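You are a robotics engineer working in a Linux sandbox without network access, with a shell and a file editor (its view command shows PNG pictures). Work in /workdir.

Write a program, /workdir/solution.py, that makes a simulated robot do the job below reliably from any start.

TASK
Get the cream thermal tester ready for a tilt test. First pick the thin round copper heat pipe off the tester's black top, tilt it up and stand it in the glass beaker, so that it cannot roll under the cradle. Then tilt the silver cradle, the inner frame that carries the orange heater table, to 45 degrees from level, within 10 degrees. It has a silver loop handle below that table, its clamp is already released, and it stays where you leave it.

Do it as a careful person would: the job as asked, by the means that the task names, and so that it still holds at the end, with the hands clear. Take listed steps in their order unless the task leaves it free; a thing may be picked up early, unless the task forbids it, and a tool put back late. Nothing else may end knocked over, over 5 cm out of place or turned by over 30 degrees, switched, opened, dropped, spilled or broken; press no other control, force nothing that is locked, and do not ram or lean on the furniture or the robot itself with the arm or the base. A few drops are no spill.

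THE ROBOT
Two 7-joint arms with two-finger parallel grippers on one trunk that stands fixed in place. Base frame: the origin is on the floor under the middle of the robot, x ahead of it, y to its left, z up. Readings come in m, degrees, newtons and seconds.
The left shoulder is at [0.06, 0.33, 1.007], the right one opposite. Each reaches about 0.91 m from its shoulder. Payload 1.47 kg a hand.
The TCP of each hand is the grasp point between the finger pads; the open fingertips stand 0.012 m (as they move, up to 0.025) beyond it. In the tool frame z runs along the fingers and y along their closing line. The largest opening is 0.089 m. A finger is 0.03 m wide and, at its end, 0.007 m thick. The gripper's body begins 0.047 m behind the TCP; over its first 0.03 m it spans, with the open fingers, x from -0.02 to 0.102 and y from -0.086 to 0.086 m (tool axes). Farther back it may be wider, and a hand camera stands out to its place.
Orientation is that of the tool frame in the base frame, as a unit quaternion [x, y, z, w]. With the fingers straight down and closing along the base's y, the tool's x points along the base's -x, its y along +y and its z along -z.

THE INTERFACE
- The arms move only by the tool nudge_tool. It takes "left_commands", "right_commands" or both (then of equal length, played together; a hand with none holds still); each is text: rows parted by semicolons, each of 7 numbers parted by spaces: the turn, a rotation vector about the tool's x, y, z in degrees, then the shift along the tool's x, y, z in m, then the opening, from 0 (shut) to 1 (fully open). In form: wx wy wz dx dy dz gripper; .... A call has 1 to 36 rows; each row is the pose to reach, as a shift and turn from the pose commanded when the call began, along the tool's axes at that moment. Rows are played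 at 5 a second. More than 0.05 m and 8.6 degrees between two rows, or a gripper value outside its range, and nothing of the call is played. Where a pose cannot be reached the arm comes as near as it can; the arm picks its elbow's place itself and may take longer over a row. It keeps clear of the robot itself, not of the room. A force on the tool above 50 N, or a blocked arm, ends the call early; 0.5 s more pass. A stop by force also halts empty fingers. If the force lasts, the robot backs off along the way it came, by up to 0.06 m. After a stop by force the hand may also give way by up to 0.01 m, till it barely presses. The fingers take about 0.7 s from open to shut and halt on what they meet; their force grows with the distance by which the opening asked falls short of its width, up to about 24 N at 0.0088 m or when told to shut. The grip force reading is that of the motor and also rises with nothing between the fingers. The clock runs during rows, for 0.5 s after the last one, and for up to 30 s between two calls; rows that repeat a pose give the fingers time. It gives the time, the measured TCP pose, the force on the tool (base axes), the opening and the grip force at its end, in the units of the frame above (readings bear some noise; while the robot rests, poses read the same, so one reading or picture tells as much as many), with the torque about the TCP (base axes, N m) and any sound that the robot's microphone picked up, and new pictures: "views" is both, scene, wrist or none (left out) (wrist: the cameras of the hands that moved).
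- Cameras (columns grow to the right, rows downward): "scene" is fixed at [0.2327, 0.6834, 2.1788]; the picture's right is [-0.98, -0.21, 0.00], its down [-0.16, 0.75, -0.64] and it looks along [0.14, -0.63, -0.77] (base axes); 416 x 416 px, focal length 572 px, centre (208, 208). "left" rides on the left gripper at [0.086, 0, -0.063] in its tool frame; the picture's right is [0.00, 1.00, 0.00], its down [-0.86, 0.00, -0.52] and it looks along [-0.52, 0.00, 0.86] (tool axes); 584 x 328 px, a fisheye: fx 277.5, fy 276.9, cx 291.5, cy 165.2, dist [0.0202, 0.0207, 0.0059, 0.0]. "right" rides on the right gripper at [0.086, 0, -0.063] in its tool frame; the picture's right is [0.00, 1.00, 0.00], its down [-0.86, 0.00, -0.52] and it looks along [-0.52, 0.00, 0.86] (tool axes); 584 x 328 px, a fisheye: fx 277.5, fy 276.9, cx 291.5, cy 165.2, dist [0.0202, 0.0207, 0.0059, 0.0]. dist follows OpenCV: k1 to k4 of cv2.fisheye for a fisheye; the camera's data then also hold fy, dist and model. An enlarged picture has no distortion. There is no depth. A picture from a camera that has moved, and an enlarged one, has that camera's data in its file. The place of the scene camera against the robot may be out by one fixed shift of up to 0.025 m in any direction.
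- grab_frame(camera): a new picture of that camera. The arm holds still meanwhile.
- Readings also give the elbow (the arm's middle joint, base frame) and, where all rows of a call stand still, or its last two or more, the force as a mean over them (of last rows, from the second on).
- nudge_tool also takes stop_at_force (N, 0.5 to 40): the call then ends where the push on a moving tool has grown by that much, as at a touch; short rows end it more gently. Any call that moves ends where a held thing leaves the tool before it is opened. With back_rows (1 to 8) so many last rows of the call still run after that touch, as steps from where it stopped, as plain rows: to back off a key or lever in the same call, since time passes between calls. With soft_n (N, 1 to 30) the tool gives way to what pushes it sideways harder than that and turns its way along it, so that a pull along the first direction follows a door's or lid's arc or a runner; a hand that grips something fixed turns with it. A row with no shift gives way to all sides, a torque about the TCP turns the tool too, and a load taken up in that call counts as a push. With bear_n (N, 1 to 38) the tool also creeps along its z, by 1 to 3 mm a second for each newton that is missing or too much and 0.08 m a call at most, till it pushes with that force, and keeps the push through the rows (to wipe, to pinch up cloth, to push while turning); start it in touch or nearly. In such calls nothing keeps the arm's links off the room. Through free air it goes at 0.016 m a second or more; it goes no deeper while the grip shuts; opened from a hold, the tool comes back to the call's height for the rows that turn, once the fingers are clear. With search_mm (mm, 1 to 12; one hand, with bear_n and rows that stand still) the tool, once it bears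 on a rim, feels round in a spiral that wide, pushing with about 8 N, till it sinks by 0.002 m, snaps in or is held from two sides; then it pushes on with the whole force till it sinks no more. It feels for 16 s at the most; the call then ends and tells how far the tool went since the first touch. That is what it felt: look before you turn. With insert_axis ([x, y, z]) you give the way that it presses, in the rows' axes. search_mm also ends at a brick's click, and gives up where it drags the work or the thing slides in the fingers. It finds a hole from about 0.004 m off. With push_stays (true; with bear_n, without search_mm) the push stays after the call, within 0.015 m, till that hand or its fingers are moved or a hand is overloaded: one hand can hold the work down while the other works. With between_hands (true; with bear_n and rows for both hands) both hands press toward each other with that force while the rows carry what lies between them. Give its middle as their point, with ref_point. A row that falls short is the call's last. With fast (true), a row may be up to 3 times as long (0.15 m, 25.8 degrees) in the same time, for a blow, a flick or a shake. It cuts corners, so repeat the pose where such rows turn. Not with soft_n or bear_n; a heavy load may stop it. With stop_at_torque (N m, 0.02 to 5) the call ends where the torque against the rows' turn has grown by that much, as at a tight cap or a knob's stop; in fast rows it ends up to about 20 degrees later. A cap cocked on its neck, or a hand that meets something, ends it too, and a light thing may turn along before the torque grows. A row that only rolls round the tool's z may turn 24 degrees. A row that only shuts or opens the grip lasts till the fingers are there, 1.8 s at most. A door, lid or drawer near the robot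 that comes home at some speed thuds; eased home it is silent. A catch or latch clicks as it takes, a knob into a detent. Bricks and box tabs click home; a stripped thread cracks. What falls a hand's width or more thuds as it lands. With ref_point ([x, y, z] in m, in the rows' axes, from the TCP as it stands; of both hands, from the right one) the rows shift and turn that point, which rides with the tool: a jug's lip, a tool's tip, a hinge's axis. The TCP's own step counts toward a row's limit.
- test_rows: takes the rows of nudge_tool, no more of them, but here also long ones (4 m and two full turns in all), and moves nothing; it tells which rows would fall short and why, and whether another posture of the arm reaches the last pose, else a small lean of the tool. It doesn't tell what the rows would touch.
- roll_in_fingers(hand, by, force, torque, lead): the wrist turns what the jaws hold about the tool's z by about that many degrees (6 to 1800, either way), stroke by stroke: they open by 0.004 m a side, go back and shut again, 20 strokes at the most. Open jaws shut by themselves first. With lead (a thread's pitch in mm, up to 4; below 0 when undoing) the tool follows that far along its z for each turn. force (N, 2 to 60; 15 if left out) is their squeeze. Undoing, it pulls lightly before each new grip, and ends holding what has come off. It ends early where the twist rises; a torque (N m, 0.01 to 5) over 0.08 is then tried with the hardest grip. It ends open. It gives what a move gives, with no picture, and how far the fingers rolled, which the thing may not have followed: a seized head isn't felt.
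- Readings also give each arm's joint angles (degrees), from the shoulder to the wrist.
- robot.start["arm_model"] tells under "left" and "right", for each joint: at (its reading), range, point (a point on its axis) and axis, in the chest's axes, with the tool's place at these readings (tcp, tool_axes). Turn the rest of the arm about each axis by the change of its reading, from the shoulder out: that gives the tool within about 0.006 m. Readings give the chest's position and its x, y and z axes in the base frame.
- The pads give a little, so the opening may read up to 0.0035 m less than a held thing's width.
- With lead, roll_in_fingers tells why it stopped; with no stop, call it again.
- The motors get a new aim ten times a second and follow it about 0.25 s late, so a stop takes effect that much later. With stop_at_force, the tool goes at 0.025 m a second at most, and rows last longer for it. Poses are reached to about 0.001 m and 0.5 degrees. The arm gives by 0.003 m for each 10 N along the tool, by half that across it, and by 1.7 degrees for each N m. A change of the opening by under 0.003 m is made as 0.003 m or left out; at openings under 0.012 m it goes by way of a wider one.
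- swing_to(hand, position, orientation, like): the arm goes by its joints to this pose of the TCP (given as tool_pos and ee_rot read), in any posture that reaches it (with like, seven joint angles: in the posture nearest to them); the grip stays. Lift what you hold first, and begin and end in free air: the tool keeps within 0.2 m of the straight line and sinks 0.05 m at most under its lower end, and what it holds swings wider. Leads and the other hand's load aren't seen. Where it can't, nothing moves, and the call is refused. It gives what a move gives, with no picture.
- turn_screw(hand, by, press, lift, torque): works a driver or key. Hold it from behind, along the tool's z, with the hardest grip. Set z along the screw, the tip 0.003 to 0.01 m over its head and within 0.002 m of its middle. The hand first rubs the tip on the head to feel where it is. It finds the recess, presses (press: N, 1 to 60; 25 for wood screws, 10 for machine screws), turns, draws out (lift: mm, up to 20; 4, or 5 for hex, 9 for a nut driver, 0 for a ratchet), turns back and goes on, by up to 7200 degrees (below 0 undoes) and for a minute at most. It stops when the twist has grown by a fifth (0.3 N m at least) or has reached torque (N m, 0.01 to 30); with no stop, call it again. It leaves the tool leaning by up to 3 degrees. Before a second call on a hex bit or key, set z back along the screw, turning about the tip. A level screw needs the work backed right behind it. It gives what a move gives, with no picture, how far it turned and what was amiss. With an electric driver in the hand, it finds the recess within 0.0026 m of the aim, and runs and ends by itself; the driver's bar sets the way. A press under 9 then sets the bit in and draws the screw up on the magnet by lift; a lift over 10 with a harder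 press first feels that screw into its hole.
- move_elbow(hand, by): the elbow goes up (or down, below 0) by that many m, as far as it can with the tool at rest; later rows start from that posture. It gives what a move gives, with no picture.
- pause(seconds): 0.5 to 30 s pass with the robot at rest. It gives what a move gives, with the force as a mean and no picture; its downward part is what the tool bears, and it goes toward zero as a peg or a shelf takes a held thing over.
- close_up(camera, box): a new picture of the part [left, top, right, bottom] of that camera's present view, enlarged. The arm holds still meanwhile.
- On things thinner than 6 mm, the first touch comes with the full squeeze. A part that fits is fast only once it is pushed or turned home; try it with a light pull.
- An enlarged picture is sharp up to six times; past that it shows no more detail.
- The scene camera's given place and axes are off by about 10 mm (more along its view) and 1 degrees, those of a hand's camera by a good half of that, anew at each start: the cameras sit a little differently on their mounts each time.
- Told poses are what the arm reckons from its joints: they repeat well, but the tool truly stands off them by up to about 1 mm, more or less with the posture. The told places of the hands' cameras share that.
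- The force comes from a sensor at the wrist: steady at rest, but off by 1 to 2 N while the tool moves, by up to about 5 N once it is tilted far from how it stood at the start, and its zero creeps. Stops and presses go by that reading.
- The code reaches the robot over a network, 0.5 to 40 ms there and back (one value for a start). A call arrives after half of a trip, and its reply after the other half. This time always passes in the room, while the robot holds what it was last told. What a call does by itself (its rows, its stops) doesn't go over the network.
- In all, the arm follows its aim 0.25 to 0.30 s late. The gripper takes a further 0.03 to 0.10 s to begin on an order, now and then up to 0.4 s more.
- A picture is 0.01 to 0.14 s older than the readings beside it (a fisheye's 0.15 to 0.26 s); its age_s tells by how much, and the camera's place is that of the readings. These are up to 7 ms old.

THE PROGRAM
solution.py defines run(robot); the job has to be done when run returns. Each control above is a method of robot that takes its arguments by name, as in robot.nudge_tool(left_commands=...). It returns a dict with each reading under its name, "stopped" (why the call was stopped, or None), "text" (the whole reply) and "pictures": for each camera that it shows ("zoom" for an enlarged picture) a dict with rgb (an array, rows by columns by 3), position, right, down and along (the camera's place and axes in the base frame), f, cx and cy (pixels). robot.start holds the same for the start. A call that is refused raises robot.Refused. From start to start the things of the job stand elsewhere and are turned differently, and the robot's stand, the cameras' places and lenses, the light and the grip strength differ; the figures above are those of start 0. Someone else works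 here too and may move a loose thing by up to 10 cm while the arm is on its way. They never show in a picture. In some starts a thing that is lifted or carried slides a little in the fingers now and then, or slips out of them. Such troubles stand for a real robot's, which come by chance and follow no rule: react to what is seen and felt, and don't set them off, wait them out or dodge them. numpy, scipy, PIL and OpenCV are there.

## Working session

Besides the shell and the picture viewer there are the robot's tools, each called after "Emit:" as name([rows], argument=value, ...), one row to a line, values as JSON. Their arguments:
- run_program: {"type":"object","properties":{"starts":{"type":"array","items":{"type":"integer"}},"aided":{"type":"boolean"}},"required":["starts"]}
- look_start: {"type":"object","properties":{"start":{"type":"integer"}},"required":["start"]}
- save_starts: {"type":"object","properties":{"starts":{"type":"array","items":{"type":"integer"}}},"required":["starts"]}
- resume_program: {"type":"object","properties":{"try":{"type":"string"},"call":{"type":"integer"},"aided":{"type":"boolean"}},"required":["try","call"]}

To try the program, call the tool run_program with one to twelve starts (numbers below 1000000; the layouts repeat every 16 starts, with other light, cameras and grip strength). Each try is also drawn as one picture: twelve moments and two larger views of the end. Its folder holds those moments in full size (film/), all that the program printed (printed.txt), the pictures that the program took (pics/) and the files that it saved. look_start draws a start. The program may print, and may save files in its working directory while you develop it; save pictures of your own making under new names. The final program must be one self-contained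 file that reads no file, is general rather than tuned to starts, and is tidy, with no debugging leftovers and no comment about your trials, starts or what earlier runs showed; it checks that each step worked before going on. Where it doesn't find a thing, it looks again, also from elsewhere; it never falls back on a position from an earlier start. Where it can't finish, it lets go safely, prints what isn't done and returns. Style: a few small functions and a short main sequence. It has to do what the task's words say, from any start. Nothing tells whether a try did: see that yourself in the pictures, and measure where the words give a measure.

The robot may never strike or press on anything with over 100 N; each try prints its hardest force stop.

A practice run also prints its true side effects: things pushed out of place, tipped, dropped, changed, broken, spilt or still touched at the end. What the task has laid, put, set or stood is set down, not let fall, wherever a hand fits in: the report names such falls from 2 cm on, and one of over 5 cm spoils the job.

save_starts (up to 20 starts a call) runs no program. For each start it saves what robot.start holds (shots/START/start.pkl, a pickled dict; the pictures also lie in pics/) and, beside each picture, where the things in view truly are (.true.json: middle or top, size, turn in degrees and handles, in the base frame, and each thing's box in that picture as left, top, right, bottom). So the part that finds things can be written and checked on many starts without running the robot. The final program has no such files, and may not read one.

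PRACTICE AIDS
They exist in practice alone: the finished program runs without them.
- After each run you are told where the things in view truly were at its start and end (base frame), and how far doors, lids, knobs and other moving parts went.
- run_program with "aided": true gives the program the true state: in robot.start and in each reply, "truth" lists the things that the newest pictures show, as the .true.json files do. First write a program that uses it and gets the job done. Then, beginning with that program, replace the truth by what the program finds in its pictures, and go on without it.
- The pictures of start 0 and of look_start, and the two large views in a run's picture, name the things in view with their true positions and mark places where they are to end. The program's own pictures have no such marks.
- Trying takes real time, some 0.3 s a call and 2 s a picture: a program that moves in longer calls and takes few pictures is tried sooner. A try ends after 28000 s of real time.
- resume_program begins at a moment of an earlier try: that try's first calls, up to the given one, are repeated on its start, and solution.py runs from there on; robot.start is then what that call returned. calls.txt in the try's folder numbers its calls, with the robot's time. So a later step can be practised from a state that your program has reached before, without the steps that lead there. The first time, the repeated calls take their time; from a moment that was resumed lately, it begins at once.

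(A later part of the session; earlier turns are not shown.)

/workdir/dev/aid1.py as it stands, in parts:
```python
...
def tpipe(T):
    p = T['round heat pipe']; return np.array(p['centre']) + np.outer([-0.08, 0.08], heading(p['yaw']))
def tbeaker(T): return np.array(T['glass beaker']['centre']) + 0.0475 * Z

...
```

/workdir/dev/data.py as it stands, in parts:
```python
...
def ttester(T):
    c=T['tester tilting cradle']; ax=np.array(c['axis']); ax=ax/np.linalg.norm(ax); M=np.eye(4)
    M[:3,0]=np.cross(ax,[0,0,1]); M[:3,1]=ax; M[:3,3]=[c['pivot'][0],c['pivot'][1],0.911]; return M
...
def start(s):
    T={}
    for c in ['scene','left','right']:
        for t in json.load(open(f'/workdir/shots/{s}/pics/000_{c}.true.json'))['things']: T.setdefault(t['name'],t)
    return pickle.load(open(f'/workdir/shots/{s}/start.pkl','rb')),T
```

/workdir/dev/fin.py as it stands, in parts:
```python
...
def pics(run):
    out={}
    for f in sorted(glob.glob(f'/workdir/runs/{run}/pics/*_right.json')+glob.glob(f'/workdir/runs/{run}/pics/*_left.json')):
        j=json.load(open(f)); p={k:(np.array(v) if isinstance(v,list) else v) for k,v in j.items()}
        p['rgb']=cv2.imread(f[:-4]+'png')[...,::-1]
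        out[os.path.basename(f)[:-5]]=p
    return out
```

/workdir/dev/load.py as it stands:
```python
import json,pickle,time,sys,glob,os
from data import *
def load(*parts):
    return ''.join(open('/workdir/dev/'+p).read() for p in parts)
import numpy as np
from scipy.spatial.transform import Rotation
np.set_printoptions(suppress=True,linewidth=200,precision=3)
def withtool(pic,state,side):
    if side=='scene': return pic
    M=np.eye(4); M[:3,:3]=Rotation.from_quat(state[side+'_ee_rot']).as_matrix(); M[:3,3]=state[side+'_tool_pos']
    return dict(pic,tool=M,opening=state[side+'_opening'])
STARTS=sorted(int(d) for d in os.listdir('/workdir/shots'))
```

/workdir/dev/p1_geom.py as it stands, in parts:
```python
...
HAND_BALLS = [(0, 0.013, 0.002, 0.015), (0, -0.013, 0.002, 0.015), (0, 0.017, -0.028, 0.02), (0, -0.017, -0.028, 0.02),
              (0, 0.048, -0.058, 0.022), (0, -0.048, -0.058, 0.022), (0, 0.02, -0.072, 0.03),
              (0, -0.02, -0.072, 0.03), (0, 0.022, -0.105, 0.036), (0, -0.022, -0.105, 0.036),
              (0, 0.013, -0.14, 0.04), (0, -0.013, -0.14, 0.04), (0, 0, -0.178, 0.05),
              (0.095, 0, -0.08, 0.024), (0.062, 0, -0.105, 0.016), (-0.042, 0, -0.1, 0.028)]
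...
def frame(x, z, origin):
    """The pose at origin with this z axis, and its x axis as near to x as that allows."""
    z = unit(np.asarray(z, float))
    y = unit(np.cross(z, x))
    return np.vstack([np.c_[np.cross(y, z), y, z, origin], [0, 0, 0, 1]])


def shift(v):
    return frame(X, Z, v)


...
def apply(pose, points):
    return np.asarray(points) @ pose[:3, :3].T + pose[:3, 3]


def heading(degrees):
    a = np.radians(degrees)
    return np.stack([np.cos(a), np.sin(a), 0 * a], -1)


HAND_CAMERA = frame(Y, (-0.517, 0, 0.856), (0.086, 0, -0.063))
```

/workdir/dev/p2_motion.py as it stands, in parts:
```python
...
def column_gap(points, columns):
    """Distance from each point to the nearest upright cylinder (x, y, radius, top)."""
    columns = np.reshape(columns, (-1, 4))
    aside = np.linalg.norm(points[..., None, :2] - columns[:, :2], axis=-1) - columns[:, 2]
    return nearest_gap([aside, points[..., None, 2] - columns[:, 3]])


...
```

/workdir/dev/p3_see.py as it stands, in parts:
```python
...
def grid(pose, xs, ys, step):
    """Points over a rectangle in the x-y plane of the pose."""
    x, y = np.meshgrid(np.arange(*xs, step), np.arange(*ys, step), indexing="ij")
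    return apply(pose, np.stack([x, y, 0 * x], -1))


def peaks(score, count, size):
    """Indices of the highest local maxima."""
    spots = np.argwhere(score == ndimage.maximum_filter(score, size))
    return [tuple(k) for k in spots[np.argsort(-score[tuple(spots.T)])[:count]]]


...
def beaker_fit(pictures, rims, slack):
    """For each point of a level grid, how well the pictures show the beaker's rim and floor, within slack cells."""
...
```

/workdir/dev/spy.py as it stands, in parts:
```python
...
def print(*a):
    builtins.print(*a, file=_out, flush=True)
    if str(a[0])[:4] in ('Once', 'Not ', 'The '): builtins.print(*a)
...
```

```bash
cd /workdir/dev; cat p4_task.py
```

```text
# ---------------------------------------------------------------- looking around

def park(cell, arm):
    """Take an idle arm out to its own side."""
    side = np.sign(arm.points[0, 1])
    poses = [[frame(heading(180 + side * a), -Z, arm.points[0] + 0.38 * heading(side * a) + height * Z)]
             for a in (50, 70, 90, 110) for height in (0.2, 0.3)]
    cell.approach(arm, poses, np.repeat([0.6, 0.2, 0, 0.2], 2))


def view(cell, arm, target, distances, elevations, azimuths=range(0, 360, 30), rolls=(0, 90, 180, 270), earlier=()):
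    """A picture of the target along a clear line of sight, unlike the earlier ones. First choices are preferred."""
    poses, costs = [], []
    for (rank, distance), elevation, azimuth in product(enumerate(distances), elevations, azimuths):
        outward = np.sin(np.radians(elevation)) * Z + np.cos(np.radians(elevation)) * heading(azimuth)
        eye = target + distance * outward
        sight = cell.fixed_gap(np.linspace(target + 0.03 * Z, eye, 12)[2:]).min()
        likeness = sum(max(outward @ unit(picture["position"] - target) - 0.85, 0) for picture in earlier)
        for roll in rolls:
            camera = frame(heading(azimuth + 90 + roll), -outward, eye) @ turn(X, -8) @ turn(Y, 20 * arm.loaded)
            poses.append([camera @ np.linalg.inv(HAND_CAMERA)])
            overhang = max(cell.on_strip(poses[-1][0][:3, 3]) + 0.08, 0) if arm.loaded else 0
            costs.append(0.5 * rank + abs(elevation - elevations[0]) / 25 + 60 * max(0.05 - sight, 0) + 25 * likeness
                         + 10 * overhang)
    cell.approach(arm, poses, np.array(costs))
    return cell.picture(arm)


def locate_tester(cell):
    """Find the tester with the hands' cameras, lifting and turning them till they show it."""
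    pictures = [arm.own(cell.robot.start["pictures"][arm.side]) for arm in cell.arms]
    homes = [arm.tool for arm in cell.arms]
    for spin in (0, 50, -50, 100, -100, None):
        cell.tester = find_tester(pictures)
        if cell.tester is not None:
            return
        if spin is not None:
            for arm, home in zip(cell.arms, homes):
                cell.move(arm, [shift(0.1 * Z) @ home @ turn(Z, spin)])
            pictures = [cell.picture(arm) for arm in cell.arms]
    raise Failed("the tester is not in sight")


def locate_beaker(cell, arm, guesses):
    """Look down at each guess from close by, and from more sides while there is doubt, till the beaker is seen."""
    for guess in guesses:
        rims, pictures = grid(shift(guess), (-0.16, 0.16), (-0.16, 0.16), 0.0015), []
        for needed in (0.52, 0.42, 0.37):
            pictures.append(view(cell, arm, guess, (0.2, 0.26), (80, 60), earlier=pictures))
            fit = beaker_fit(pictures, rims, 3)
            found = rims[peaks(fit, 1, 3)[0]]
            print("beaker", found, fit.max(), np.linalg.norm(found - guess))  # DEV
            if fit.max() > needed and (len(pictures) > 1 or np.linalg.norm(found - guess) < 0.02):
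                cell.beaker = found
                return
    raise Failed("the beaker is not in sight")


def survey(cell, arm):
    """Look over the whole top from three places, others each time: for the tall things, the beaker and the pipe."""
    cell.unknown_height, cell.beaker = TALLEST, None
    front = np.degrees(np.arctan2(cell.tester[1, 0], cell.tester[0, 0])) + 180
    pictures = [view(cell, arm, apply(cell.tester, (-0.04, y, 0) + RNG.uniform(-0.03, 0.03, 3) * (X + Y)), (0.46, 0.4),
                     (75, 65), front + np.array([-15, 0, 15]), (0, 180)) for y in (-0.6, -0.42, -0.24)]
    tester = find_tester(pictures)
    cell.tester = cell.tester if tester is None else tester
    print('tester', tester is None, cell.tester[:2, 3], np.degrees(cell.tester[1, 0]))  # DEV
    cell.clutter, cell.unknown_height = find_clutter(pictures, cell.tester), BEAKER_HEIGHT
    rims = grid(cell.tester @ shift(BEAKER_HEIGHT * Z), *WORK_AREA, 0.0015)
    room = np.minimum(box_gap(rims - BEAKER_HEIGHT * Z, cell.tester, FITTINGS), column_gap(rims, cell.clutter))
    fit = beaker_fit(pictures, rims, 9) - 0.15 * (room < 0.02)
    print("clutter", cell.clutter, [(rims[k], fit[k]) for k in peaks(fit, 3, 61)])  # DEV
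    locate_beaker(cell, arm, [rims[k] for k in peaks(fit, 4, 61)])
    cell.clutter = cell.clutter[np.linalg.norm(cell.clutter[:, :2] - cell.beaker[:2], axis=1) > 0.045]
    cell.unknown_height = 0
    locate_pipe(cell, pictures)


def locate_pipe(cell, pictures):
    """Find the lying pipe; a faint sighting counts only where another one agrees with it."""
    found = [find_pipe(picture, cell.tester @ shift(PIPE_RADIUS * Z), *WORK_AREA) for picture in pictures]
    known = [ends for ends, _ in found] + ([] if cell.pipe is None else [cell.pipe])
    fits = [fit + 0.15 * (sum(cdist(ends, other).min(1).max() < 0.03 for other in known) > 1) for ends, fit in found]
    print("pipe", known[np.argmax(fits)].mean(0), np.array(fits))  # DEV
    cell.pipe = known[np.argmax(fits)] if max(fits) > 0.3 else None
    if cell.pipe is None:
        raise Failed("the pipe is not in sight")


def pipe_stands(cell, arm):
    """Whether two pictures from different sides show one pipe that rises from the beaker's floor through its rim."""
    cell.clutter = np.r_[cell.clutter, [(*cell.beaker[:2], 0.055, TOP_HEIGHT + 0.15)]]
    feet, rims = (cell.beaker - depth * Z + 0.04 * RNG.random((12000, 1)) ** 0.4 * heading(RNG.uniform(0, 360, 12000))
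                  for depth in (BEAKER_HEIGHT - 0.005, 0))
    ends = np.stack([feet, feet + PIPE_LENGTH * unit(rims - feet)], 1)
    middle, pictures, fits = cell.beaker - 0.02 * Z, [], []
    for _ in range(3):
        pictures.append(view(cell, arm, middle, (0.28, 0.35), (55, 70), rolls=(0, 180), earlier=pictures))
        fits.append(pipe_fit(pictures[-1], ends))
        print("stands", fits[-1].max(), np.sort(fits, 0)[-2:][0].max())  # DEV
        if len(fits) > 1 and np.sort(fits, 0)[-2].max() > 0.27:
            return True
    return False


# ---------------------------------------------------------------- the pipe

def pipe_frame(ends):
    """The pose at the lying pipe's first end, with its x axis along the pipe."""
    return frame(ends[1] - ends[0], Z, ends[0])


def grasp_route(pipe, camera_side, stub=STUB, lean=0, yaw=0):
    """Tool poses down to the pipe, a stub's length from its first end, leaning along it and turned a little."""
    along = unit(pipe[1] - pipe[0])
    tips = pipe[0] + stub * along + (0.015 * abs(np.sin(np.radians(lean))) - PIPE_RADIUS) * Z
    grasp = turn(Z, yaw, tips) @ frame(camera_side * along, -Z, tips) @ turn(Y, lean)
    return np.array([grasp @ shift(-(FINGER_REACH + back) * Z) for back in (0.12, 0.06, 0.003)])


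def grasp_routes(cell, stubs=(STUB,), leans=(0,), yaws=(0,)):
    """The ways down to the pipe that have room for the hand, and their costs."""
    routes, costs = [], []
    for pipe, camera_side, stub, lean, yaw in product((cell.pipe, cell.pipe[::-1]), (-1, 1), stubs, leans, yaws):
        route = grasp_route(pipe, camera_side, stub, lean, yaw)
        if abs(yaw) <= abs(lean) and cell.hand_gaps(route).min() > 0.005:
            swung = cell.crowding(apply(turn(Z, yaw, route[-1, :3, 3]), np.linspace(*pipe, 12)))[1:].sum()
            misses = sum(np.linalg.norm(route[-1, :3, 3] - miss) < 0.02 for miss in cell.misses)
            routes.append(route)
            costs.append(0.5 * (camera_side > 0) + abs(lean) / 50 + abs(yaw) / 10 + (stub < STUB) + 100 * swung
                         + 15 * max(cell.on_strip(pipe[0]), 0) + misses)
    return np.array(routes), np.array(costs)


def correction(cell, arm, planned):
    """Look at the pipe again; the small motion from where it was planned to be to where it is."""
    earlier, picture = cell.pipe.mean(0), cell.picture(arm)
    locate_pipe(cell, [picture])
    seen = min(cell.pipe, cell.pipe[::-1], key=lambda ends: np.linalg.norm(ends - planned))
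    # At a flat angle the pipe's mirror image in the top draws it toward the camera: so far, trust the earlier look.
    along, ray = unit(seen[1] - seen[0]), min(seen - picture["position"], key=np.linalg.norm)
    mirrored = 4 * PIPE_RADIUS * (ray @ along) / -ray[2]
    cell.pipe = seen + along * np.clip((earlier - seen.mean(0)) @ along, *sorted((0, mirrored)))
    if np.linalg.norm(cell.pipe - planned, axis=1).max() > 0.028:
        raise Failed("the pipe lies elsewhere now")
    return pipe_frame(cell.pipe) @ np.linalg.inv(pipe_frame(planned))


def touch_down(cell, arm, pose):
    """Go slowly down past the pose till the fingertips meet the top; True if they did."""
    return not cell.move(arm, [shift(-0.014 * Z) @ pose], 0.0012, stop_at_force=4)


def grip_pipe(cell, arm, grasps):
    """Shut the fingers on the lying pipe, looking at it twice on the way down; returns the tool's pose above it."""
    planned = cell.pipe
    above, _, grasp = cell.approach(arm, *grasps)
    motion = correction(cell, arm, planned)
    try:
        if not cell.move(arm, [motion @ above, shift(0.012 * Z) @ motion @ grasp], 0.012, stop_at_force=6):
            raise Failed("something is in the way to the pipe")
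        grasp = correction(cell, arm, planned) @ grasp
        cell.move(arm, [shift(0.01 * Z) @ grasp])
        if not touch_down(cell, arm, grasp):
            raise Failed("the fingers did not reach the top")
        cell.move(arm, [shift(-0.0012 * Z) @ arm.tool])
        cell.set_grip(arm, 0)
        print("grip", arm.opening, arm.tool[2, 3] - grasp[2, 3], arm.force, np.degrees(np.arcsin(arm.tool[2, 0])))  # DEV
        if not 0.005 < arm.opening < 0.016:
            cell.misses.append(arm.tool[:3, 3])
            raise Failed("the fingers missed the pipe")
    except Failed:
        cell.set_grip(arm, OPEN)
        cell.move(arm, [shift(0.01 * Z) @ arm.tool, motion @ above])
        locate_pipe(cell, [cell.picture(arm)])
        raise
    tips = apply(arm.tool, FINGER_REACH * Z) * (X + Y) + cell.pipe[0] * Z
    lay, across = unit(cell.pipe[1] - cell.pipe[0]), arm.tool[:3, 1] * (X + Y)
    cell.pipe = tips + np.outer((cell.pipe - tips) @ lay, unit(lay - lay @ across * across))
    return motion @ above


def slide_routes(cell, start):
    """Ways for the tool to draw the gripped pipe over the top to where an upright hand fits over one of its ends."""
    routes, costs, points = [], [], np.linspace(*cell.pipe, 12)
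    upright = np.array([grasp_route(pipe, side) for pipe in (cell.pipe, cell.pipe[::-1]) for side in (-1, 1)])
    for far, way, spin in product((0.03, 0.06, 0.1, 0.15, 0.21), range(0, 360, 20), range(-60, 61, 15)):
        motions = [shift(f * far * heading(way)) @ turn(Z, f * spin, start[:3, 3]) for f in np.linspace(0, 1, 6)]
        swept = np.array([apply(motion, points) for motion in motions])
        crowding, on_strip = cell.crowding(swept), cell.on_strip(swept[-1])
        if (crowding < crowding[:, :1] + 0.003).all() and on_strip.mean() < 0.055 and on_strip.max() < 0.085:
            room = cell.hand_gaps(motions[-1] @ upright)[..., 4:].min((1, 2)).max()
            routes.append([motion @ start for motion in motions[1:]] + [motions[-1] @ start @ shift(-0.08 * Z)])
            costs.append(200 * max(0.045 - room, 0) + 50 * crowding[:, -1].sum() + 20 * max(on_strip.max() + 0.01, 0)
                         + 4 * far + abs(spin) / 100)
    return np.reshape(routes, (-1, 6, 4, 4)), np.array(costs)


def slide_clear(cell, arm, grasps):
    """Take a pipe that lies too near to something with a leaning hand, and draw it out into the open."""
    grip_pipe(cell, arm, grasps)
    lifted = shift(0.006 * Z) @ arm.tool
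    routes, costs = slide_routes(cell, lifted)
    costs += cell.effort(arm, routes, np.tile(arm.q, (len(routes), 1)))
    print("slide", len(routes), costs.min(initial=np.inf))  # DEV
    if np.isfinite(costs).any():
        cell.move(arm, [lifted, *routes[costs.argmin(), :-1]], 0.012)
        touch_down(cell, arm, arm.tool)
    cell.set_grip(arm, OPEN)
    cell.move(arm, [shift(0.003 * Z) @ arm.tool, arm.tool @ shift(-0.12 * Z)])
    locate_pipe(cell, [cell.picture(arm)])


def insert_routes(beaker, held):
    """Ways to lower the held pipe (its top and tip in the tool frame) into the beaker, leaning as it will rest."""
    routes, costs = [], []
    in_hand = frame(Z, held[1] - held[0], held[1])
    for azimuth, lean in product(range(0, 360, 15), (18, 10)):
        down = -np.cos(np.radians(lean)) * Z - np.sin(np.radians(lean)) * heading(azimuth)
        foot = beaker - BEAKER_HEIGHT / 2 * Z + down * (BEAKER_HEIGHT / 2 - 0.004) / -down[2]
        mouth = beaker - 0.006 * heading(azimuth)                  # leaves room for a pipe that sags in the fingers
        tools = [frame(heading(azimuth), down, tip) @ np.linalg.inv(in_hand)
                 for tip in (mouth + 0.035 * Z, mouth - 0.015 * Z, foot + 0.025 * Z, foot)]
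        routes.append(tools + [tools[-1] @ shift(-0.1 * Z)])
        costs.append((18 - lean) / 16)
    return np.array(routes), np.array(costs)


def lower_into_beaker(cell, arm, held):
    """Tilt the pipe up over the beaker and lower it till it bears on the floor there."""
    for _ in range(2):
        locate_beaker(cell, arm, [cell.beaker])
        above, inside, low, foot, _ = cell.approach(arm, *insert_routes(cell.beaker, held))
        if cell.move(arm, [inside, low], 0.012, stop_at_force=5):
            if not cell.move(arm, [shift(-0.02 * Z) @ foot], 0.0015, stop_at_force=2):
                print("bottom", arm.tool[2, 3] - foot[2, 3])  # DEV
                return
        cell.move(arm, [shift(0.01 * Z) @ arm.tool, above])
    raise Failed("the pipe does not go into the beaker")


def carry_to_beaker(cell, arm, grasps):
    """Pick the pipe up by its end and stand it in the beaker; if that fails, lay it back."""
    above = grip_pipe(cell, arm, grasps)
    held = apply(np.linalg.inv(arm.tool), cell.pipe)
    held, cell.pipe = held[np.argsort(np.abs(held[:, 0]))], None
    arm.carry([(*point, 0.005) for point in np.linspace(*held, 11)[:-1]])
    cell.move(arm, [shift(0.02 * Z) @ arm.tool, above], 0.012)
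    lifted = arm.q
    try:
        lower_into_beaker(cell, arm, held)
    except Failed:
        if arm.loaded:
            cell.swing(arm, lifted)
        raise
    cell.set_grip(arm, OPEN)
    cell.move(arm, [arm.tool @ shift(-0.1 * Z)])


def let_go(cell, arm):
    """Open the hand; a pipe that it still holds is first set down below it."""
    loaded, here = arm.loaded, arm.tool
    arm.carry([])
    if loaded:
        cell.move(arm, [shift(-0.4 * Z) @ here], 0.003, stop_at_force=4)
    cell.set_grip(arm, OPEN)
    if loaded:
        cell.move(arm, [here])


def stand_pipe(cell, arm):
    """Work on till the pipe is seen to stand in the beaker."""
    for _ in range(14):
        try:
            if cell.pipe is None:
                if cell.beaker is not None and pipe_stands(cell, arm):
                    return
                survey(cell, arm)
            if cell.options(arm, *(grasps := grasp_routes(cell))):
                carry_to_beaker(cell, arm, grasps)
            elif cell.options(arm, *(grasps := grasp_routes(cell, *LEANING_GRASPS))):
                slide_clear(cell, arm, grasps)
            else:
                cell.clutter[:, 2] = np.maximum(cell.clutter[:, 2] - 0.006, 0.03)
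                locate_pipe(cell, [view(cell, arm, cell.pipe.mean(0), (0.3, 0.38), (70, 55))])
        except Failed as trouble:
            print("Once more, as", trouble)
            let_go(cell, arm)
    raise Failed("the pipe was not seen to stand in the beaker")


# ---------------------------------------------------------------- the cradle

def handle_routes(cell):
    """Ways to take the handle's bar, swing it up and back off; their costs; and the cradle's turn along them."""
    routes, costs = [], []
    tilts = (GOAL_TILT - cell.tilt) * np.array([0, 0, 1, 2, 3, 3]) / 3
    for yaw, pitch, roll in product((0, 15, -15, 30, -30), (0, -15, 15), (1, -1)):
        grasp = shift(HANDLE) @ turn(Y, pitch) @ turn(Z, yaw) @ frame(roll * Y, X, (-0.006, 0, 0))
        routes.append([cell.cradle(cell.tilt + tilt) @ grasp @ shift(-back * Z)
                       for tilt, back in zip(tilts, (0.07, 0, 0, 0, 0, 0.08))])
        costs.append(abs(yaw) / 40 + abs(pitch) / 40)
    return np.array(routes), np.array(costs), tilts


def swing_handle(cell, arm):
    """Grip the bar and take it along its arc, giving way across the arc; True if it got to the goal in the fingers."""
    def spoke():
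        return (apply(np.linalg.inv(cell.tester), arm.tool[:3, 3]) - PIVOT) * (X + Z)

    first, before, unloaded = spoke(), cell.tilt, arm.force
    cell.set_grip(arm, 0)
    for _ in range(10):
        if not 0.005 < arm.opening < 0.013:
            return False
        cell.tilt = before + np.degrees(np.arctan2(np.cross(first, spoke())[1], first @ spoke()))
        print("tilt", cell.tilt, arm.force - unloaded, arm.opening)  # DEV
        if cell.tilt > GOAL_TILT - 1:
            return True
        along = cell.tester[:3, :3] @ unit(np.cross(Y, spoke()))
        pull = arm.force - unloaded
        give = shift((pull - pull @ along * along) / 8000)
        grip = np.linalg.inv(cell.cradle(cell.tilt)) @ arm.tool
        tilts = np.linspace(cell.tilt, min(cell.tilt + 8, GOAL_TILT + 0.5), 6)[1:]
        cell.move(arm, [give @ cell.cradle(tilt) @ grip for tilt in tilts], stop_at_force=25)
    return False


def work_handle(cell, arm, plan):
    """Reach for the handle, swing it up, let go and back off; True if the cradle came along."""
    park(cell, cell.other(arm))
    route = cell.approach(arm, *plan)
    if not cell.move(arm, route[1:2], 0.012, stop_at_force=6):
        cell.move(arm, [arm.tool @ shift(-0.008 * Z)])
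    done = swing_handle(cell, arm)
    cell.set_grip(arm, OPEN)
    cell.move(arm, [arm.tool @ shift(-0.08 * Z)])
    return done


def tilt_cradle(cell):
    """Tilt the cradle by its handle, with the arm that does so more easily; after a miss, look at the tester again."""
    cell.avoid_handle, failed = False, []
    for _ in range(4):
        plan = handle_routes(cell)
        costs = [failed.count(arm) + min((way[0] for way in cell.options(arm, *plan)), default=99) for arm in cell.arms]
        arm = cell.arms[np.argmin(costs)]
        try:
            if work_handle(cell, arm, plan):
                return
            tester = find_tester([view(cell, arm, apply(cell.tester, (STRIP_EDGE, -0.25, 0)), (0.35, 0.42), (75, 60))])
            cell.tester = cell.tester if tester is None else tester
        except Failed as trouble:
            print("Once more, as", trouble)
            failed.append(arm)
    raise Failed("the handle did not come along")


def run(robot):
    """Find the tester, stand the pipe in the beaker, and only then tilt the cradle."""
    cell = Cell(robot)
    left, right = cell.arms
    to_do = ["standing the pipe in the beaker", "tilting the cradle"]
    try:
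        locate_tester(cell)
        for arm in cell.arms:
            cell.set_grip(arm, OPEN)
        park(cell, left)
        stand_pipe(cell, right)
        to_do.pop(0)
        tilt_cradle(cell)
        print("The pipe stands in the beaker and the cradle is tilted by %.0f degrees." % cell.tilt)
    except (Failed, robot.Refused) as trouble:
        for arm in cell.arms:
            let_go(cell, arm)
        print("Not done: %s (%s)." % (" and ".join(to_do), trouble))
```

```bash
cd /workdir; ls runs | tail -15; cat runs/027_start129/printed.txt | head -40; cat runs/027_start125/printed.txt | head; cat dev/fin.py dev/fp.py dev/vf.py; ls runs/027_start129
```

```text
026_start97
026_start98
026_start99
027_start117
027_start118
027_start119
027_start121
027_start123
027_start124
027_start125
027_start127
027_start129
027_start132
027_start162
027_start168
Once more, as something is in the way to the pipe
Once more, as something is in the way to the pipe
Once more, as something is in the way to the pipe
Once more, as something is in the way to the pipe
The pipe stands in the beaker and the cradle is tilted by 46 degrees.
Once more, as the pipe does not go into the beaker
Once more, as the pipe left the fingers
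Once more, as the pipe left the fingers
The pipe stands in the beaker and the cradle is tilted by 45 degrees.
from load import *
import cv2
exec(load('p1_geom.py','p2_motion.py','p3_see.py'))
def pics(run):
    out={}
    for f in sorted(glob.glob(f'/workdir/runs/{run}/pics/*_right.json')+glob.glob(f'/workdir/runs/{run}/pics/*_left.json')):
        j=json.load(open(f)); p={k:(np.array(v) if isinstance(v,list) else v) for k,v in j.items()}
        p['rgb']=cv2.imread(f[:-4]+'png')[...,::-1]
        out[os.path.basename(f)[:-5]]=p
    return out
from fin import *
run=sys.argv[1]; P=pics(run)
for p in P.values():
    cam=frame(p['right'],p['along'],p['position'])
    p['tool']=cam@np.linalg.inv(HAND_CAMERA); p['opening']=0.0355
N=[n for n in P if n[:3]!='000']
S=[P[n] for n in N[:3]]
T=find_tester(S); I=np.linalg.inv(T); print('tester',T[:2,3],np.degrees(np.arctan2(T[1,0],T[0,0])).round(1))
C=find_clutter(S,T); print('clutter',apply(I,np.c_[C[:,:2],0*C[:,0]])[:,:2].round(3).tolist())
for n in N[:int(sys.argv[2])]:
    p=P[n]
    e,f=find_pipe(p,T@shift(PIPE_RADIUS*Z),*WORK_AREA); e=apply(I,e)
    e=e[np.argsort(e[:,0])]
    tips=apply(I@p['tool'],FINGER_REACH*Z)
    print(n[:3],*('%.0f'%v for v in 1000*e[:,:2].ravel()),'f%.2f'%f,'cam',*('%.0f'%v for v in 1000*apply(I,p['position'])),'tips',*('%.0f'%v for v in 1000*tips), 'lean %.0f'%np.degrees(np.arccos(-p['tool'][2,2])))
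from fin import *
ims=[]
for run in ['027_start168','027_start129','027_start125','027_start117']:
    P=pics(run); N=[n for n in P if n.endswith('right')]
    a=P[N[0]]['rgb']; b=np.max([P[n]['rgb'] for n in N[1:5]],0)
    row=[]
    for im in (a,b):
        im=np.ascontiguousarray((255*(im[...,::-1]/255.)**0.6).astype(np.uint8)); cv2.line(im,(291,130),(291,328),(0,255,255),1)
        row.append(im[130:])
    ims.append(np.hstack(row)); print(run,P[N[0]]['cx'],P[N[0]]['cy'],P[N[0]]['f'])
cv2.imwrite('/workdir/v/m.png',np.vstack(ims))
calls.txt
film
film.png
pics
printed.txt
solution.py
```

```bash
cd /workdir; cat dev/load.py dev/data.py; cat dev/off.py; cat dev/spy.py; cat dev/build.py
```

```text
import json,pickle,time,sys,glob,os
from data import *
def load(*parts):
    return ''.join(open('/workdir/dev/'+p).read() for p in parts)
import numpy as np
from scipy.spatial.transform import Rotation
np.set_printoptions(suppress=True,linewidth=200,precision=3)
def withtool(pic,state,side):
    if side=='scene': return pic
    M=np.eye(4); M[:3,:3]=Rotation.from_quat(state[side+'_ee_rot']).as_matrix(); M[:3,3]=state[side+'_tool_pos']
    return dict(pic,tool=M,opening=state[side+'_opening'])
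STARTS=sorted(int(d) for d in os.listdir('/workdir/shots'))
import glob,pickle,json,sys,re
import numpy as np
from mont import mont
def logs(pat='0*'):
    for f in sorted(glob.glob(f'/workdir/runs/{pat}/log.pkl')):
        L=pickle.load(open(f,'rb'))
        if L and 'tag' in L[0]: yield f.split('/')[3],L
def ttester(T):
    c=T['tester tilting cradle']; ax=np.array(c['axis']); ax=ax/np.linalg.norm(ax); M=np.eye(4)
    M[:3,0]=np.cross(ax,[0,0,1]); M[:3,1]=ax; M[:3,3]=[c['pivot'][0],c['pivot'][1],0.911]; return M
def tpipe(T):
    p=T['round heat pipe']; a=np.radians(p['yaw']); return np.array(p['centre'])+np.outer([-0.08,0.08],[np.cos(a),np.sin(a),0])
def tbeaker(T): return np.array(T['glass beaker']['centre'])+[0,0,0.0475]
def start(s):
    T={}
    for c in ['scene','left','right']:
        for t in json.load(open(f'/workdir/shots/{s}/pics/000_{c}.true.json'))['things']: T.setdefault(t['name'],t)
    return pickle.load(open(f'/workdir/shots/{s}/start.pkl','rb')),T
from load import *
exec(''.join(l for l in load('p1_geom.py','p2_motion.py','p3_see.py','p4_task.py').splitlines(True) if '# DEV' not in l))
def parse(T):
    tester=ttester(T); cl=np.array([[*apply(tester,[0.035,-0.465,0])[:2],0.045,1.08],[*apply(tester,[0.09,-0.38,0])[:2],0.045,1.161]])
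    return tester,tpipe(T),tbeaker(T),cl
class Fake:
    class Refused(Exception): pass
    def __init__(s,n):
        s.start,T=start(n); s.state=dict(s.start,stopped=None); s.n=0; s.tester,s.pipe,s.beaker,s.cl=parse(T); s.held=None; s.ev=[]; s.standing=False
    def put(s,hand,q):
        a=s.cell.arms[hand=='right']; M=a.tools(q)[0]
        s.state.update({hand+'_joint angles':np.degrees(q),hand+'_tool_pos':M[:3,3],hand+'_ee_rot':Rotation.from_matrix(M[:3,:3]).as_quat(),'stopped':None})
        if s.held is not None and hand=='right': s.pipe=apply(M,s.held)
        return M
    def swing_to(s,hand,position,orientation,like):
        s.put(hand,np.radians(like)); s.n+=1; return s.state
    def grab_frame(s,camera):
        a=s.cell.arms[camera=='right']; return {'pictures':{camera:{'position':(a.tool@HAND_CAMERA)[:3,3]}}}
    def nudge_tool(s,stop_at_force=None,**k):
        (key,text),=k.items(); hand=key[:-9]; a=s.cell.arms[hand=='right']; q=a.q[None]
        for r in np.array([r.split() for r in text.split(';')],float):
            M=np.eye(4); M[:3,:3]=Rotation.from_rotvec(r[:3],degrees=True).as_matrix(); M[:3,3]=r[3:6]
            q,ok=a.solve((a.tool@M)[None],q,8); M=s.put(hand,q[0])
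            if r[6]==0:
                s.state[hand+'_opening']=0.008
                if s.held is None and not s.standing: 
                    tips=apply(M,0.025*Z)*(X+Y)+s.pipe[0]*Z; lay=unit(s.pipe[1]-s.pipe[0]); ac=M[:3,1]; s.pipe=tips+np.outer((s.pipe-tips)@lay,unit(lay-lay@ac*ac)); s.held=apply(np.linalg.inv(M),s.pipe)
            else:
                s.state[hand+'_opening']=0.035
                if s.held is not None:
                    s.held=None; s.standing=abs(s.pipe[0,2]-s.pipe[1,2])>0.1
            low=apply(M,[(0.015,0,0.025),(-0.015,0,0.025)])[:,2].min()
            if stop_at_force and (low<0.911 or (s.held is not None and s.pipe[:,2].min()<0.913)): s.state['stopped']='touch'; break
        return s.state
def find_tester(p): return F.tester
def find_clutter(p,t): return F.cl.copy()
def beaker_fit(p,rims,s): return 0.8*np.exp(-(np.linalg.norm(rims-F.beaker,axis=-1)/0.02)**2)
def find_pipe(p,*a):
    e=F.pipe.copy(); e[:,2]=0.915; return e,0.6
def pipe_fit(p,ends): return np.array([0.6*F.standing])
_sc,_cb=slide_clear,carry_to_beaker
def slide_clear(c,a,g):
    p=F.pipe.mean(0); F.ev.append('slide'); _sc(c,a,g); F.ev.append('%.2f'%np.linalg.norm(F.pipe.mean(0)-p))
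def carry_to_beaker(c,a,g): F.ev.append('carry'); _cb(c,a,g)
_C=Cell
def Cell(r): r.cell=_C(r); return r.cell
def print(*a): F.ev.append(' '.join(map(str,a))[:60].replace('Once more, as','!').replace('The pipe stands in the beaker and the cradle is tilted by','OK'))
import builtins
if __name__=='__main__':
    seed=int(sys.argv[1]); rng=np.random.default_rng(seed)
    for n in [int(a) for a in sys.argv[2:]] or range(16):
        t0=time.time(); F=Fake(n)
        while seed:
            p=F.pipe+rng.uniform(0.05,0.1)*heading(rng.uniform(0,360)); pts=np.linspace(*p,20); loc=apply(np.linalg.inv(F.tester),pts)
            if min(box_gap(pts,F.tester,FITTINGS).min(),column_gap(pts,[*F.cl,(*F.beaker[:2],0.0355,2)]).min())>0.012 and loc[:,0].min()>-0.205: F.pipe=p; break
        loc=apply(np.linalg.inv(F.tester),F.pipe)[:,:2].ravel()
        run(F); builtins.print(n,loc.round(2),F.n,*F.ev,round(time.time()-t0),flush=True)


import pickle, builtins, sys
np.set_printoptions(suppress=True, linewidth=200, precision=4)
_out = open('trace.txt', 'w')
def print(*a):
    builtins.print(*a, file=_out, flush=True)
    if str(a[0])[:4] in ('Once', 'Not ', 'The '): builtins.print(*a)
def _tags():
    f, t = sys._getframe(2), []
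    while f: t.append(f.f_code.co_name); f = f.f_back
    return [n for n in t if n in ('locate_tester', 'locate_beaker', 'survey', 'pipe_stands', 'correction', 'grip_pipe', 'slide_clear', 'lower_into_beaker', 'carry_to_beaker', 'let_go', 'tilt_cradle', 'park')] or ['run']
class Spy:
    def __init__(s, robot):
        s.r = robot; s.start = robot.start; s.Refused = robot.Refused; s.T = {t['name']: t for t in robot.start.get('truth', [])}; s.last = robot.start; s.n = 0
        s.log = [dict(tag='start', cam=c, zoom=False, pic=p, truth=dict(s.T), state={a: b for a, b in robot.start.items() if a not in ('pictures', 'text', 'truth')}) for c, p in robot.start['pictures'].items()]
    def __getattr__(s, name):
        def f(**k):
            tag = _tags()[0]; s.n += 1
            try: r = getattr(s.r, name)(**k)
            except s.r.Refused as e:
                print('  REFUSED', s.n, tag, name, str(e)[:100]); raise
            if name == 'swing_to':
                h = k['hand']; d = np.abs(np.subtract(r[h + '_joint angles'], k['like'])).max()
                print('  swing', s.n, tag, h, np.round(k['position'], 3), np.round(k['like']), 'off %.1f' % d, 'dt %.1f' % (r['clock'] - s.last['clock']), *([np.round(r[h + '_tool_pos'], 3), np.round(r[h + '_joint angles']), r[h + '_ft_force']] if d > 8 or r['stopped'] else []))
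            if 'clock' in r: s.last = r
            for t in r.get('truth', []):
                o = s.T.get(t['name'])
                if o and 'size' in t and np.linalg.norm(np.subtract(o['centre'], t['centre'])) > 0.004:
                    print('  MOVED', s.n, tag, t['name'], o['centre'], '->', t['centre'], o['yaw'], t['yaw'], t['tilt'])
                s.T[t['name']] = t
            if r['stopped']: print('  stop', s.n, tag, name, r['stopped'][:100])
            for key in r:
                if 'sound' in key or 'heard' in key: print('  ', s.n, key, r[key])
            for c, p in r['pictures'].items():
                print('  pic', s.n, len(s.log), tag, s.last['clock'])
                s.log.append(dict(tag=tag, cam=k.get('camera', c), zoom=c == 'zoom', pic=p, truth=dict(s.T), state={a: b for a, b in s.last.items() if a not in ('pictures', 'text', 'truth')}))
            return r
        return f

_run = run
def run(robot):
    S = Spy(robot)
    try: _run(S)
    finally: pickle.dump(S.log, open('log.pkl', 'wb'))
import sys
s=''.join(open('/workdir/dev/'+p).read() for p in('p1_geom.py','p2_motion.py','p3_see.py','p4_task.py'))
if sys.argv[1]=='final': s=''.join(l for l in s.splitlines(True) if '# DEV' not in l)
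else: s+=open('/workdir/dev/spy.py').read()
compile(s,'s','exec'); open('/workdir/solution.py','w').write(s); print(len(s.splitlines()))
```

```bash
cd /workdir/dev; export OMP_NUM_THREADS=1; python3 fp.py 027_start129 22; echo; python3 fp.py 027_start125 8; cut -c1-150 ../runs/027_start129/calls.txt | head -70
```

```text
tester [0.668 0.153] 0.4
clutter [[0.041, -0.465], [0.086, -0.37], [-0.084, -0.79]]
010 -62 -528 -39 -370 f0.60 cam -216 -661 417 tips -208 -659 294 lean 48
012 -68 -525 -36 -368 f0.60 cam -237 -435 416 tips -229 -433 293 lean 48
015 -68 -511 -33 -355 f0.38 cam -219 -294 416 tips -211 -292 294 lean 48
017 -60 -524 -41 -365 f0.56 cam -178 -455 291 tips -222 -474 178 lean 25
022 -59 -517 -39 -358 f0.70 cam -83 -675 143 tips -66 -558 110 lean 30
027 -61 -525 -41 -366 f0.69 cam -76 -664 144 tips -62 -547 110 lean 30
031 -61 -519 -40 -360 f0.69 cam -80 -672 144 tips -65 -554 110 lean 30
036 -62 -519 -40 -360 f0.70 cam -80 -666 143 tips -65 -549 110 lean 30
040 -64 -525 -39 -367 f0.69 cam -83 -666 143 tips -66 -548 110 lean 30
045 -63 -522 -39 -364 f0.69 cam -85 -665 144 tips -67 -549 110 lean 30
049 -63 -524 -39 -366 f0.69 cam -84 -669 144 tips -67 -552 110 lean 30
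054 -63 -520 -39 -362 f0.70 cam -85 -669 145 tips -67 -552 111 lean 30
058 -61 -522 -38 -364 f0.70 cam -84 -667 144 tips -66 -549 111 lean 30
061 -63 -529 -41 -371 f0.69 cam -74 -609 55 tips -57 -492 21 lean 30
072 -147 -641 -48 -515 f0.70 cam -237 -766 144 tips -164 -672 111 lean 30
075 -147 -637 -48 -512 f0.68 cam -181 -684 207 tips -127 -617 119 lean 0
077 -147 -640 -48 -516 f0.65 cam -182 -681 102 tips -129 -614 14 lean 0
087 -55 -245 78 -156 f0.50 cam -208 -506 292 tips -174 -441 193 lean 22
097 -106 -526 -103 -686 f0.39 cam -77 -490 268 tips -95 -533 154 lean 26
107 -156 -523 -104 -372 f0.69 cam -252 -658 361 tips -237 -634 242 lean 58
110 -74 -719 -11 -867 f0.24 cam -248 -311 361 tips -198 -400 293 lean 12

tester [0.58  0.204] -0.3
clutter [[0.036, -0.455], [0.091, -0.37]]
008 -202 -217 -61 -291 f0.46 cam -224 -575 416 tips -138 -597 331 lean 2
011 -202 -220 -58 -287 f0.57 cam -254 -400 417 tips -165 -400 331 lean 2
014 -204 -213 -57 -277 f0.57 cam -236 -259 416 tips -148 -258 330 lean 2
018 -214 -220 -69 -289 f0.53 cam -195 -452 291 tips -140 -483 186 lean 13
022 -208 -213 -63 -280 f0.48 cam -161 -237 208 tips -84 -274 119 lean 0
025 -214 -211 -69 -278 f0.49 cam -168 -231 102 tips -90 -268 14 lean 0
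035 -161 -303 -78 -440 f0.66 cam -152 -502 291 tips -105 -502 178 lean 38
050 -106 -368 -38 -512 f0.57 cam -151 -498 291 tips -103 -499 178 lean 38
1 2.5 s nudge_tool
2 4.1 s nudge_tool
3 6.8 s swing_to
4 8.3 s swing_to
5 10.3 s swing_to
6 11.8 s swing_to
7 13.3 s swing_to
8 13.3 s grab_frame
9 15.4 s swing_to
10 15.5 s grab_frame
11 17.3 s swing_to
12 17.4 s grab_frame
13 21.9 s swing_to
14 21.9 s grab_frame
15 27.6 s swing_to
16 28.8 s swing_to
17 30.0 s swing_to
18 30.1 s grab_frame
19 35.2 s nudge_tool
20 36.4 s nudge_tool
21 38.0 s nudge_tool
22 38.1 s grab_frame
23 39.8 s nudge_tool
24 43.1 s swing_to
25 43.1 s grab_frame
26 47.9 s nudge_tool
27 49.1 s nudge_tool
28 50.7 s nudge_tool
29 50.7 s grab_frame
30 52.5 s nudge_tool
31 55.7 s swing_to
32 55.8 s grab_frame
33 60.5 s nudge_tool
34 61.7 s nudge_tool
35 64.1 s nudge_tool
36 64.1 s grab_frame
37 65.8 s nudge_tool
38 69.2 s swing_to
39 69.2 s grab_frame
40 74.2 s nudge_tool
41 75.4 s nudge_tool
42 77.8 s nudge_tool
43 77.8 s grab_frame
44 79.5 s nudge_tool
45 82.7 s swing_to
46 82.7 s grab_frame
47 88.3 s nudge_tool
48 88.3 s grab_frame
49 89.7 s nudge_tool
50 93.3 s nudge_tool
51 94.1 s nudge_tool
52 95.9 s nudge_tool
53 100.7 s nudge_tool
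54 102.4 s nudge_tool
55 104.0 s nudge_tool
56 106.0 s nudge_tool
57 106.0 s grab_frame
58 108.4 s swing_to
59 108.4 s grab_frame
60 113.9 s nudge_tool
61 113.9 s grab_frame
62 115.2 s nudge_tool
63 118.7 s nudge_tool
64 119.4 s nudge_tool
65 121.0 s nudge_tool
66 123.8 s nudge_tool
67 125.8 s swing_to
68 127.1 s swing_to
69 127.1 s grab_frame
70 129.4 s swing_to
```

View /workdir/runs/027_start129/film.png

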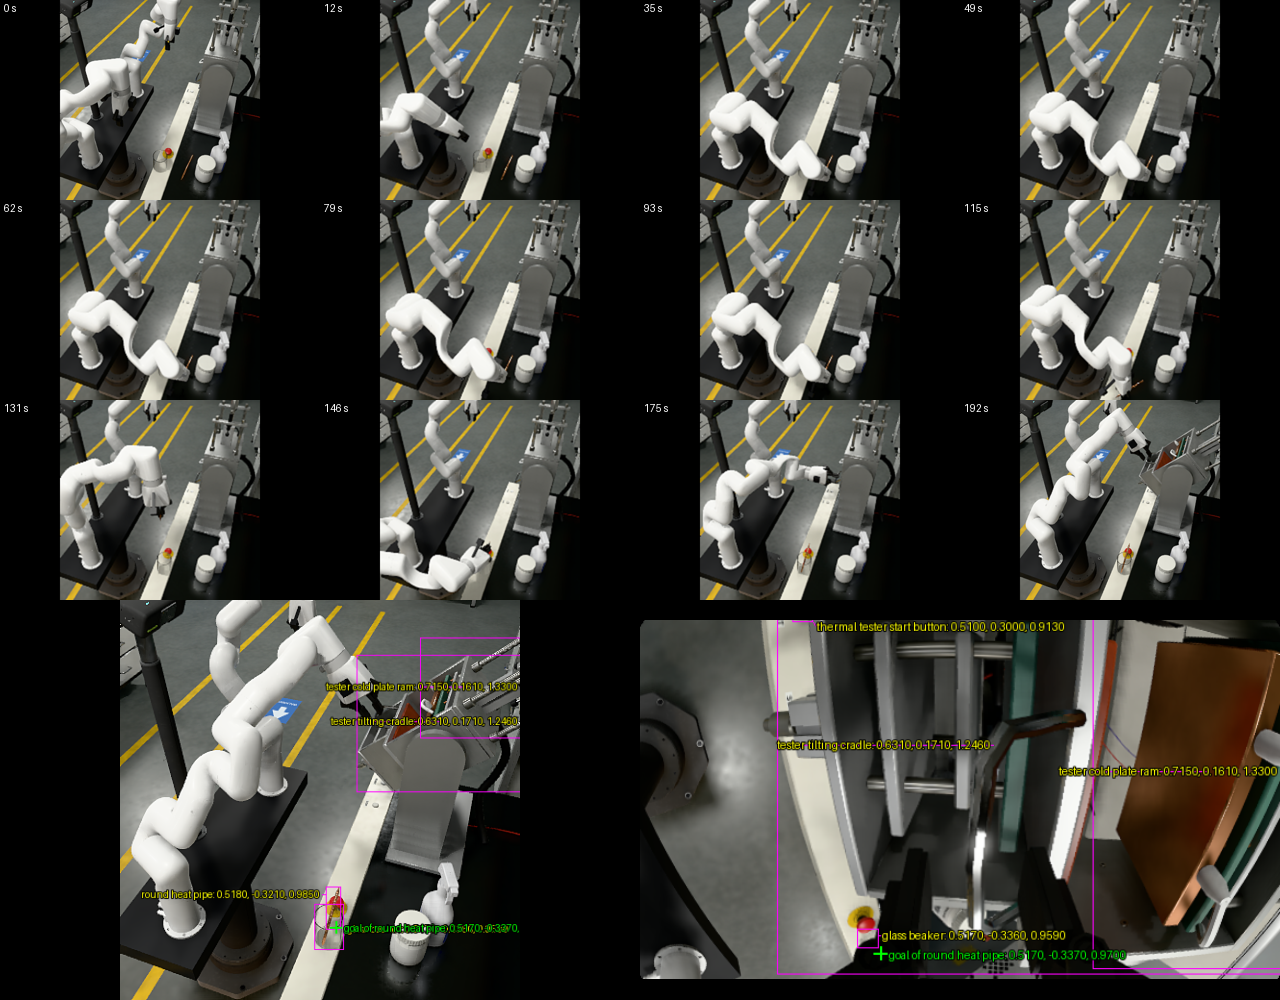

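```bash
cd /workdir/dev; python3 -c "
import cv2,numpy as np
n=['017','022','027','058','061','072']
ims=[cv2.imread(f'../runs/027_start129/pics/{k}_right.png') for k in n]
cv2.imwrite('../v/m.png',np.vstack([np.hstack(ims[i:i+2]) for i in (0,2,4)]))"; ls ../runs/027_start129/film
```

```text
00_0s.png
01_12s.png
02_35s.png
03_49s.png
04_62s.png
05_79s.png
06_93s.png
07_115s.png
08_131s.png
09_146s.png
10_175s.png
11_192s.png
```

View /workdir/v/m.png

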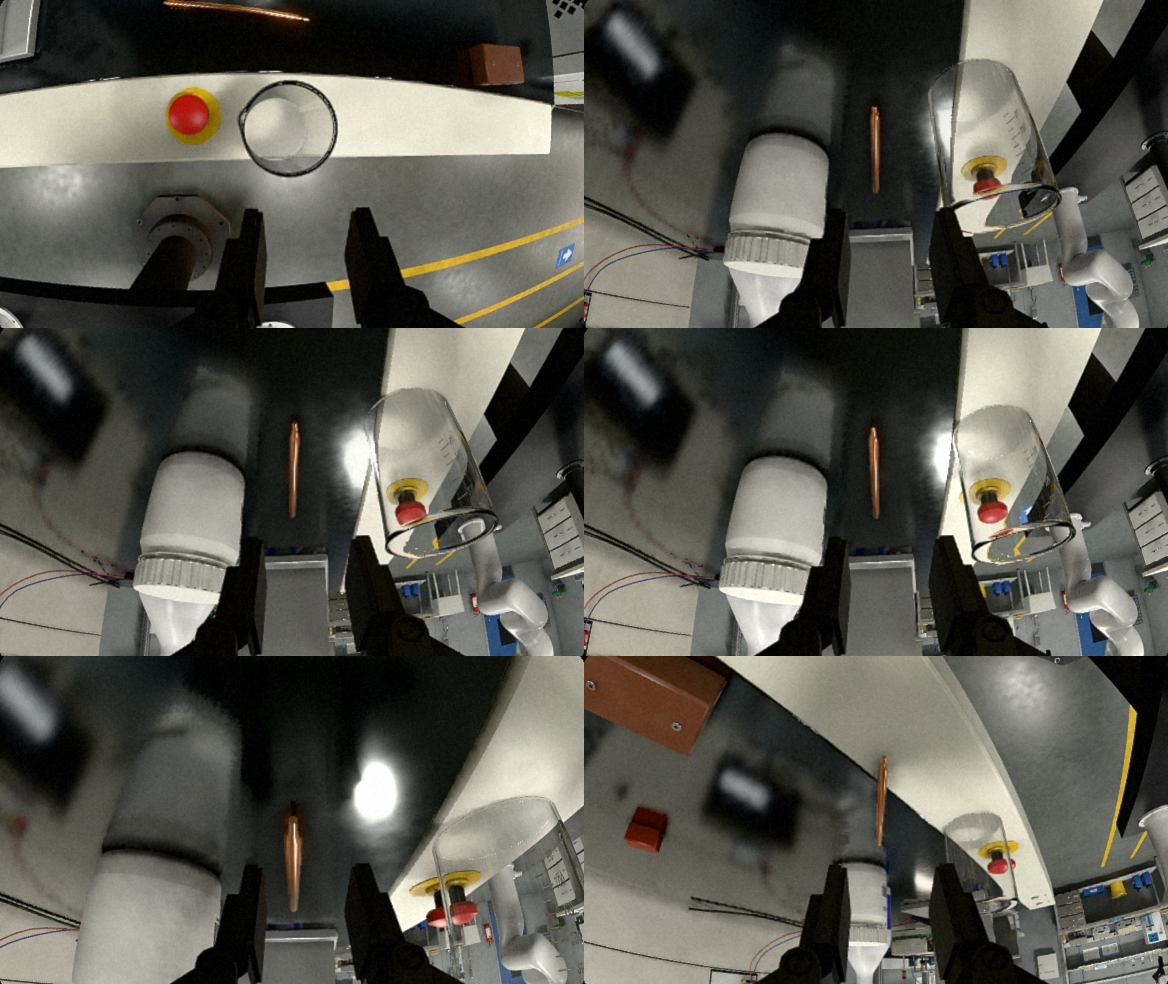

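Emit:
save_starts(starts=[129,125,162,168])

```text
shots/129: start.pkl, pics/000_scene.true.json, pics/000_right.true.json, pics/000_left.true.json
shots/125: start.pkl, pics/000_scene.true.json, pics/000_right.true.json, pics/000_left.true.json
shots/162: start.pkl, pics/000_scene.true.json, pics/000_right.true.json, pics/000_left.true.json
shots/168: start.pkl, pics/000_scene.true.json, pics/000_right.true.json, pics/000_left.true.json
```

```bash
cd /workdir/dev; export OMP_NUM_THREADS=1; cat > g1.py <<'E'
from fin import *
s,T=start(129); print({k:(v.get('centre'),v.get('size'),v.get('yaw')) for k,v in T.items()})
TT=ttester(T); I=np.linalg.inv(TT); print(TT[:2,3],np.degrees(TT[1,0])); B=tbeaker(T); print('beaker',B,apply(I,B),'pipe',apply(I,tpipe(T)))
P=pics('027_start129')
for n in ('022_right','061_right'):
    p=P[n]; tool=frame(p['right'],p['along'],p['position'])@np.linalg.inv(HAND_CAMERA)
    for d in ((0.0,0.1,0.117) if n[:3]=='022' else (0,0.017)):
        t=tool@shift(d*Z); h=np.array(HAND_BALLS); b=apply(t,h[:,:3])
        print(n,d,(column_gap(b,[(*B[:2],0.0355,B[2])])-h[:,3]).round(3))
        ring=B+0.0355*heading(np.arange(0,360,5.)); L=apply(np.linalg.inv(t),ring); k=np.abs(L[:,1]).argmin(); print('  rim nearest in tool',L[k],L[k-6],L[(k+6)%72])
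p=P['017_right']; p['tool']=frame(p['right'],p['along'],p['position'])@np.linalg.inv(HAND_CAMERA); p['opening']=0.0355
rims=grid(shift(B),(-.16,.16),(-.16,.16),0.0015); f=beaker_fit([p],rims,3); print(rims[peaks(f,1,3)[0]]-B,f.max())
E
python3 g1.py
```

```text
{'round heat pipe': ([0.627, -0.288, 0.914], [0.16, 0.008, 0.008], -98.0), 'glass beaker': ([0.494, -0.329, 0.959], [0.075, 0.071, 0.095], -103.0), 'tester tilting cradle': ([0.667, 0.171, 1.227], None, None), 'thermal tester emergency stop': ([0.51, -0.245, 0.934], None, None), 'thermal tester start button': ([0.51, 0.3, 0.913], None, None), 'thermal tester stop button': ([0.51, 0.18, 0.913], None, None), 'tester cold plate ram': ([0.668, 0.161, 1.346], None, None), 'lid': ([0.715, -0.305, 1.016], [0.084, 0.083, 0.02], -145.0)}
[0.672 0.16 ] 0.0
beaker [ 0.494 -0.329  1.006] [-0.178 -0.489  0.095] pipe [[-0.034 -0.369  0.003]
 [-0.056 -0.527  0.003]]
022_right 0.0 [0.086 0.107 0.097 0.121 0.103 0.162 0.12  0.144 0.142 0.165 0.173 0.185 0.203 0.179 0.189 0.155]
  rim nearest in tool [-0.044  0.086  0.067] [-0.029  0.091  0.058] [-0.059  0.09   0.076]
022_right 0.1 [0.06  0.086 0.055 0.088 0.032 0.12  0.053 0.088 0.062 0.097 0.089 0.106 0.116 0.13  0.126 0.08 ]
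  rim nearest in tool [-0.044  0.086 -0.033] [-0.029  0.091 -0.042] [-0.059  0.09  -0.024]
022_right 0.117 [0.059 0.085 0.053 0.086 0.028 0.117 0.048 0.085 0.052 0.089 0.076 0.095 0.103 0.123 0.12  0.071]
  rim nearest in tool [-0.044  0.086 -0.05 ] [-0.029  0.091 -0.059] [-0.059  0.09  -0.041]
061_right 0 [0.058 0.084 0.05  0.084 0.023 0.115 0.044 0.082 0.052 0.089 0.078 0.097 0.105 0.117 0.114 0.074]
  rim nearest in tool [-0.031  0.085 -0.044] [-0.015  0.091 -0.053] [-0.046  0.089 -0.035]
061_right 0.017 [0.058 0.084 0.049 0.083 0.02  0.114 0.041 0.079 0.043 0.082 0.066 0.086 0.092 0.111 0.108 0.067]
  rim nearest in tool [-0.031  0.085 -0.061] [-0.015  0.091 -0.07 ] [-0.046  0.089 -0.052]
[ 0.001 -0.008  0.   ] 0.7433227995163537
```

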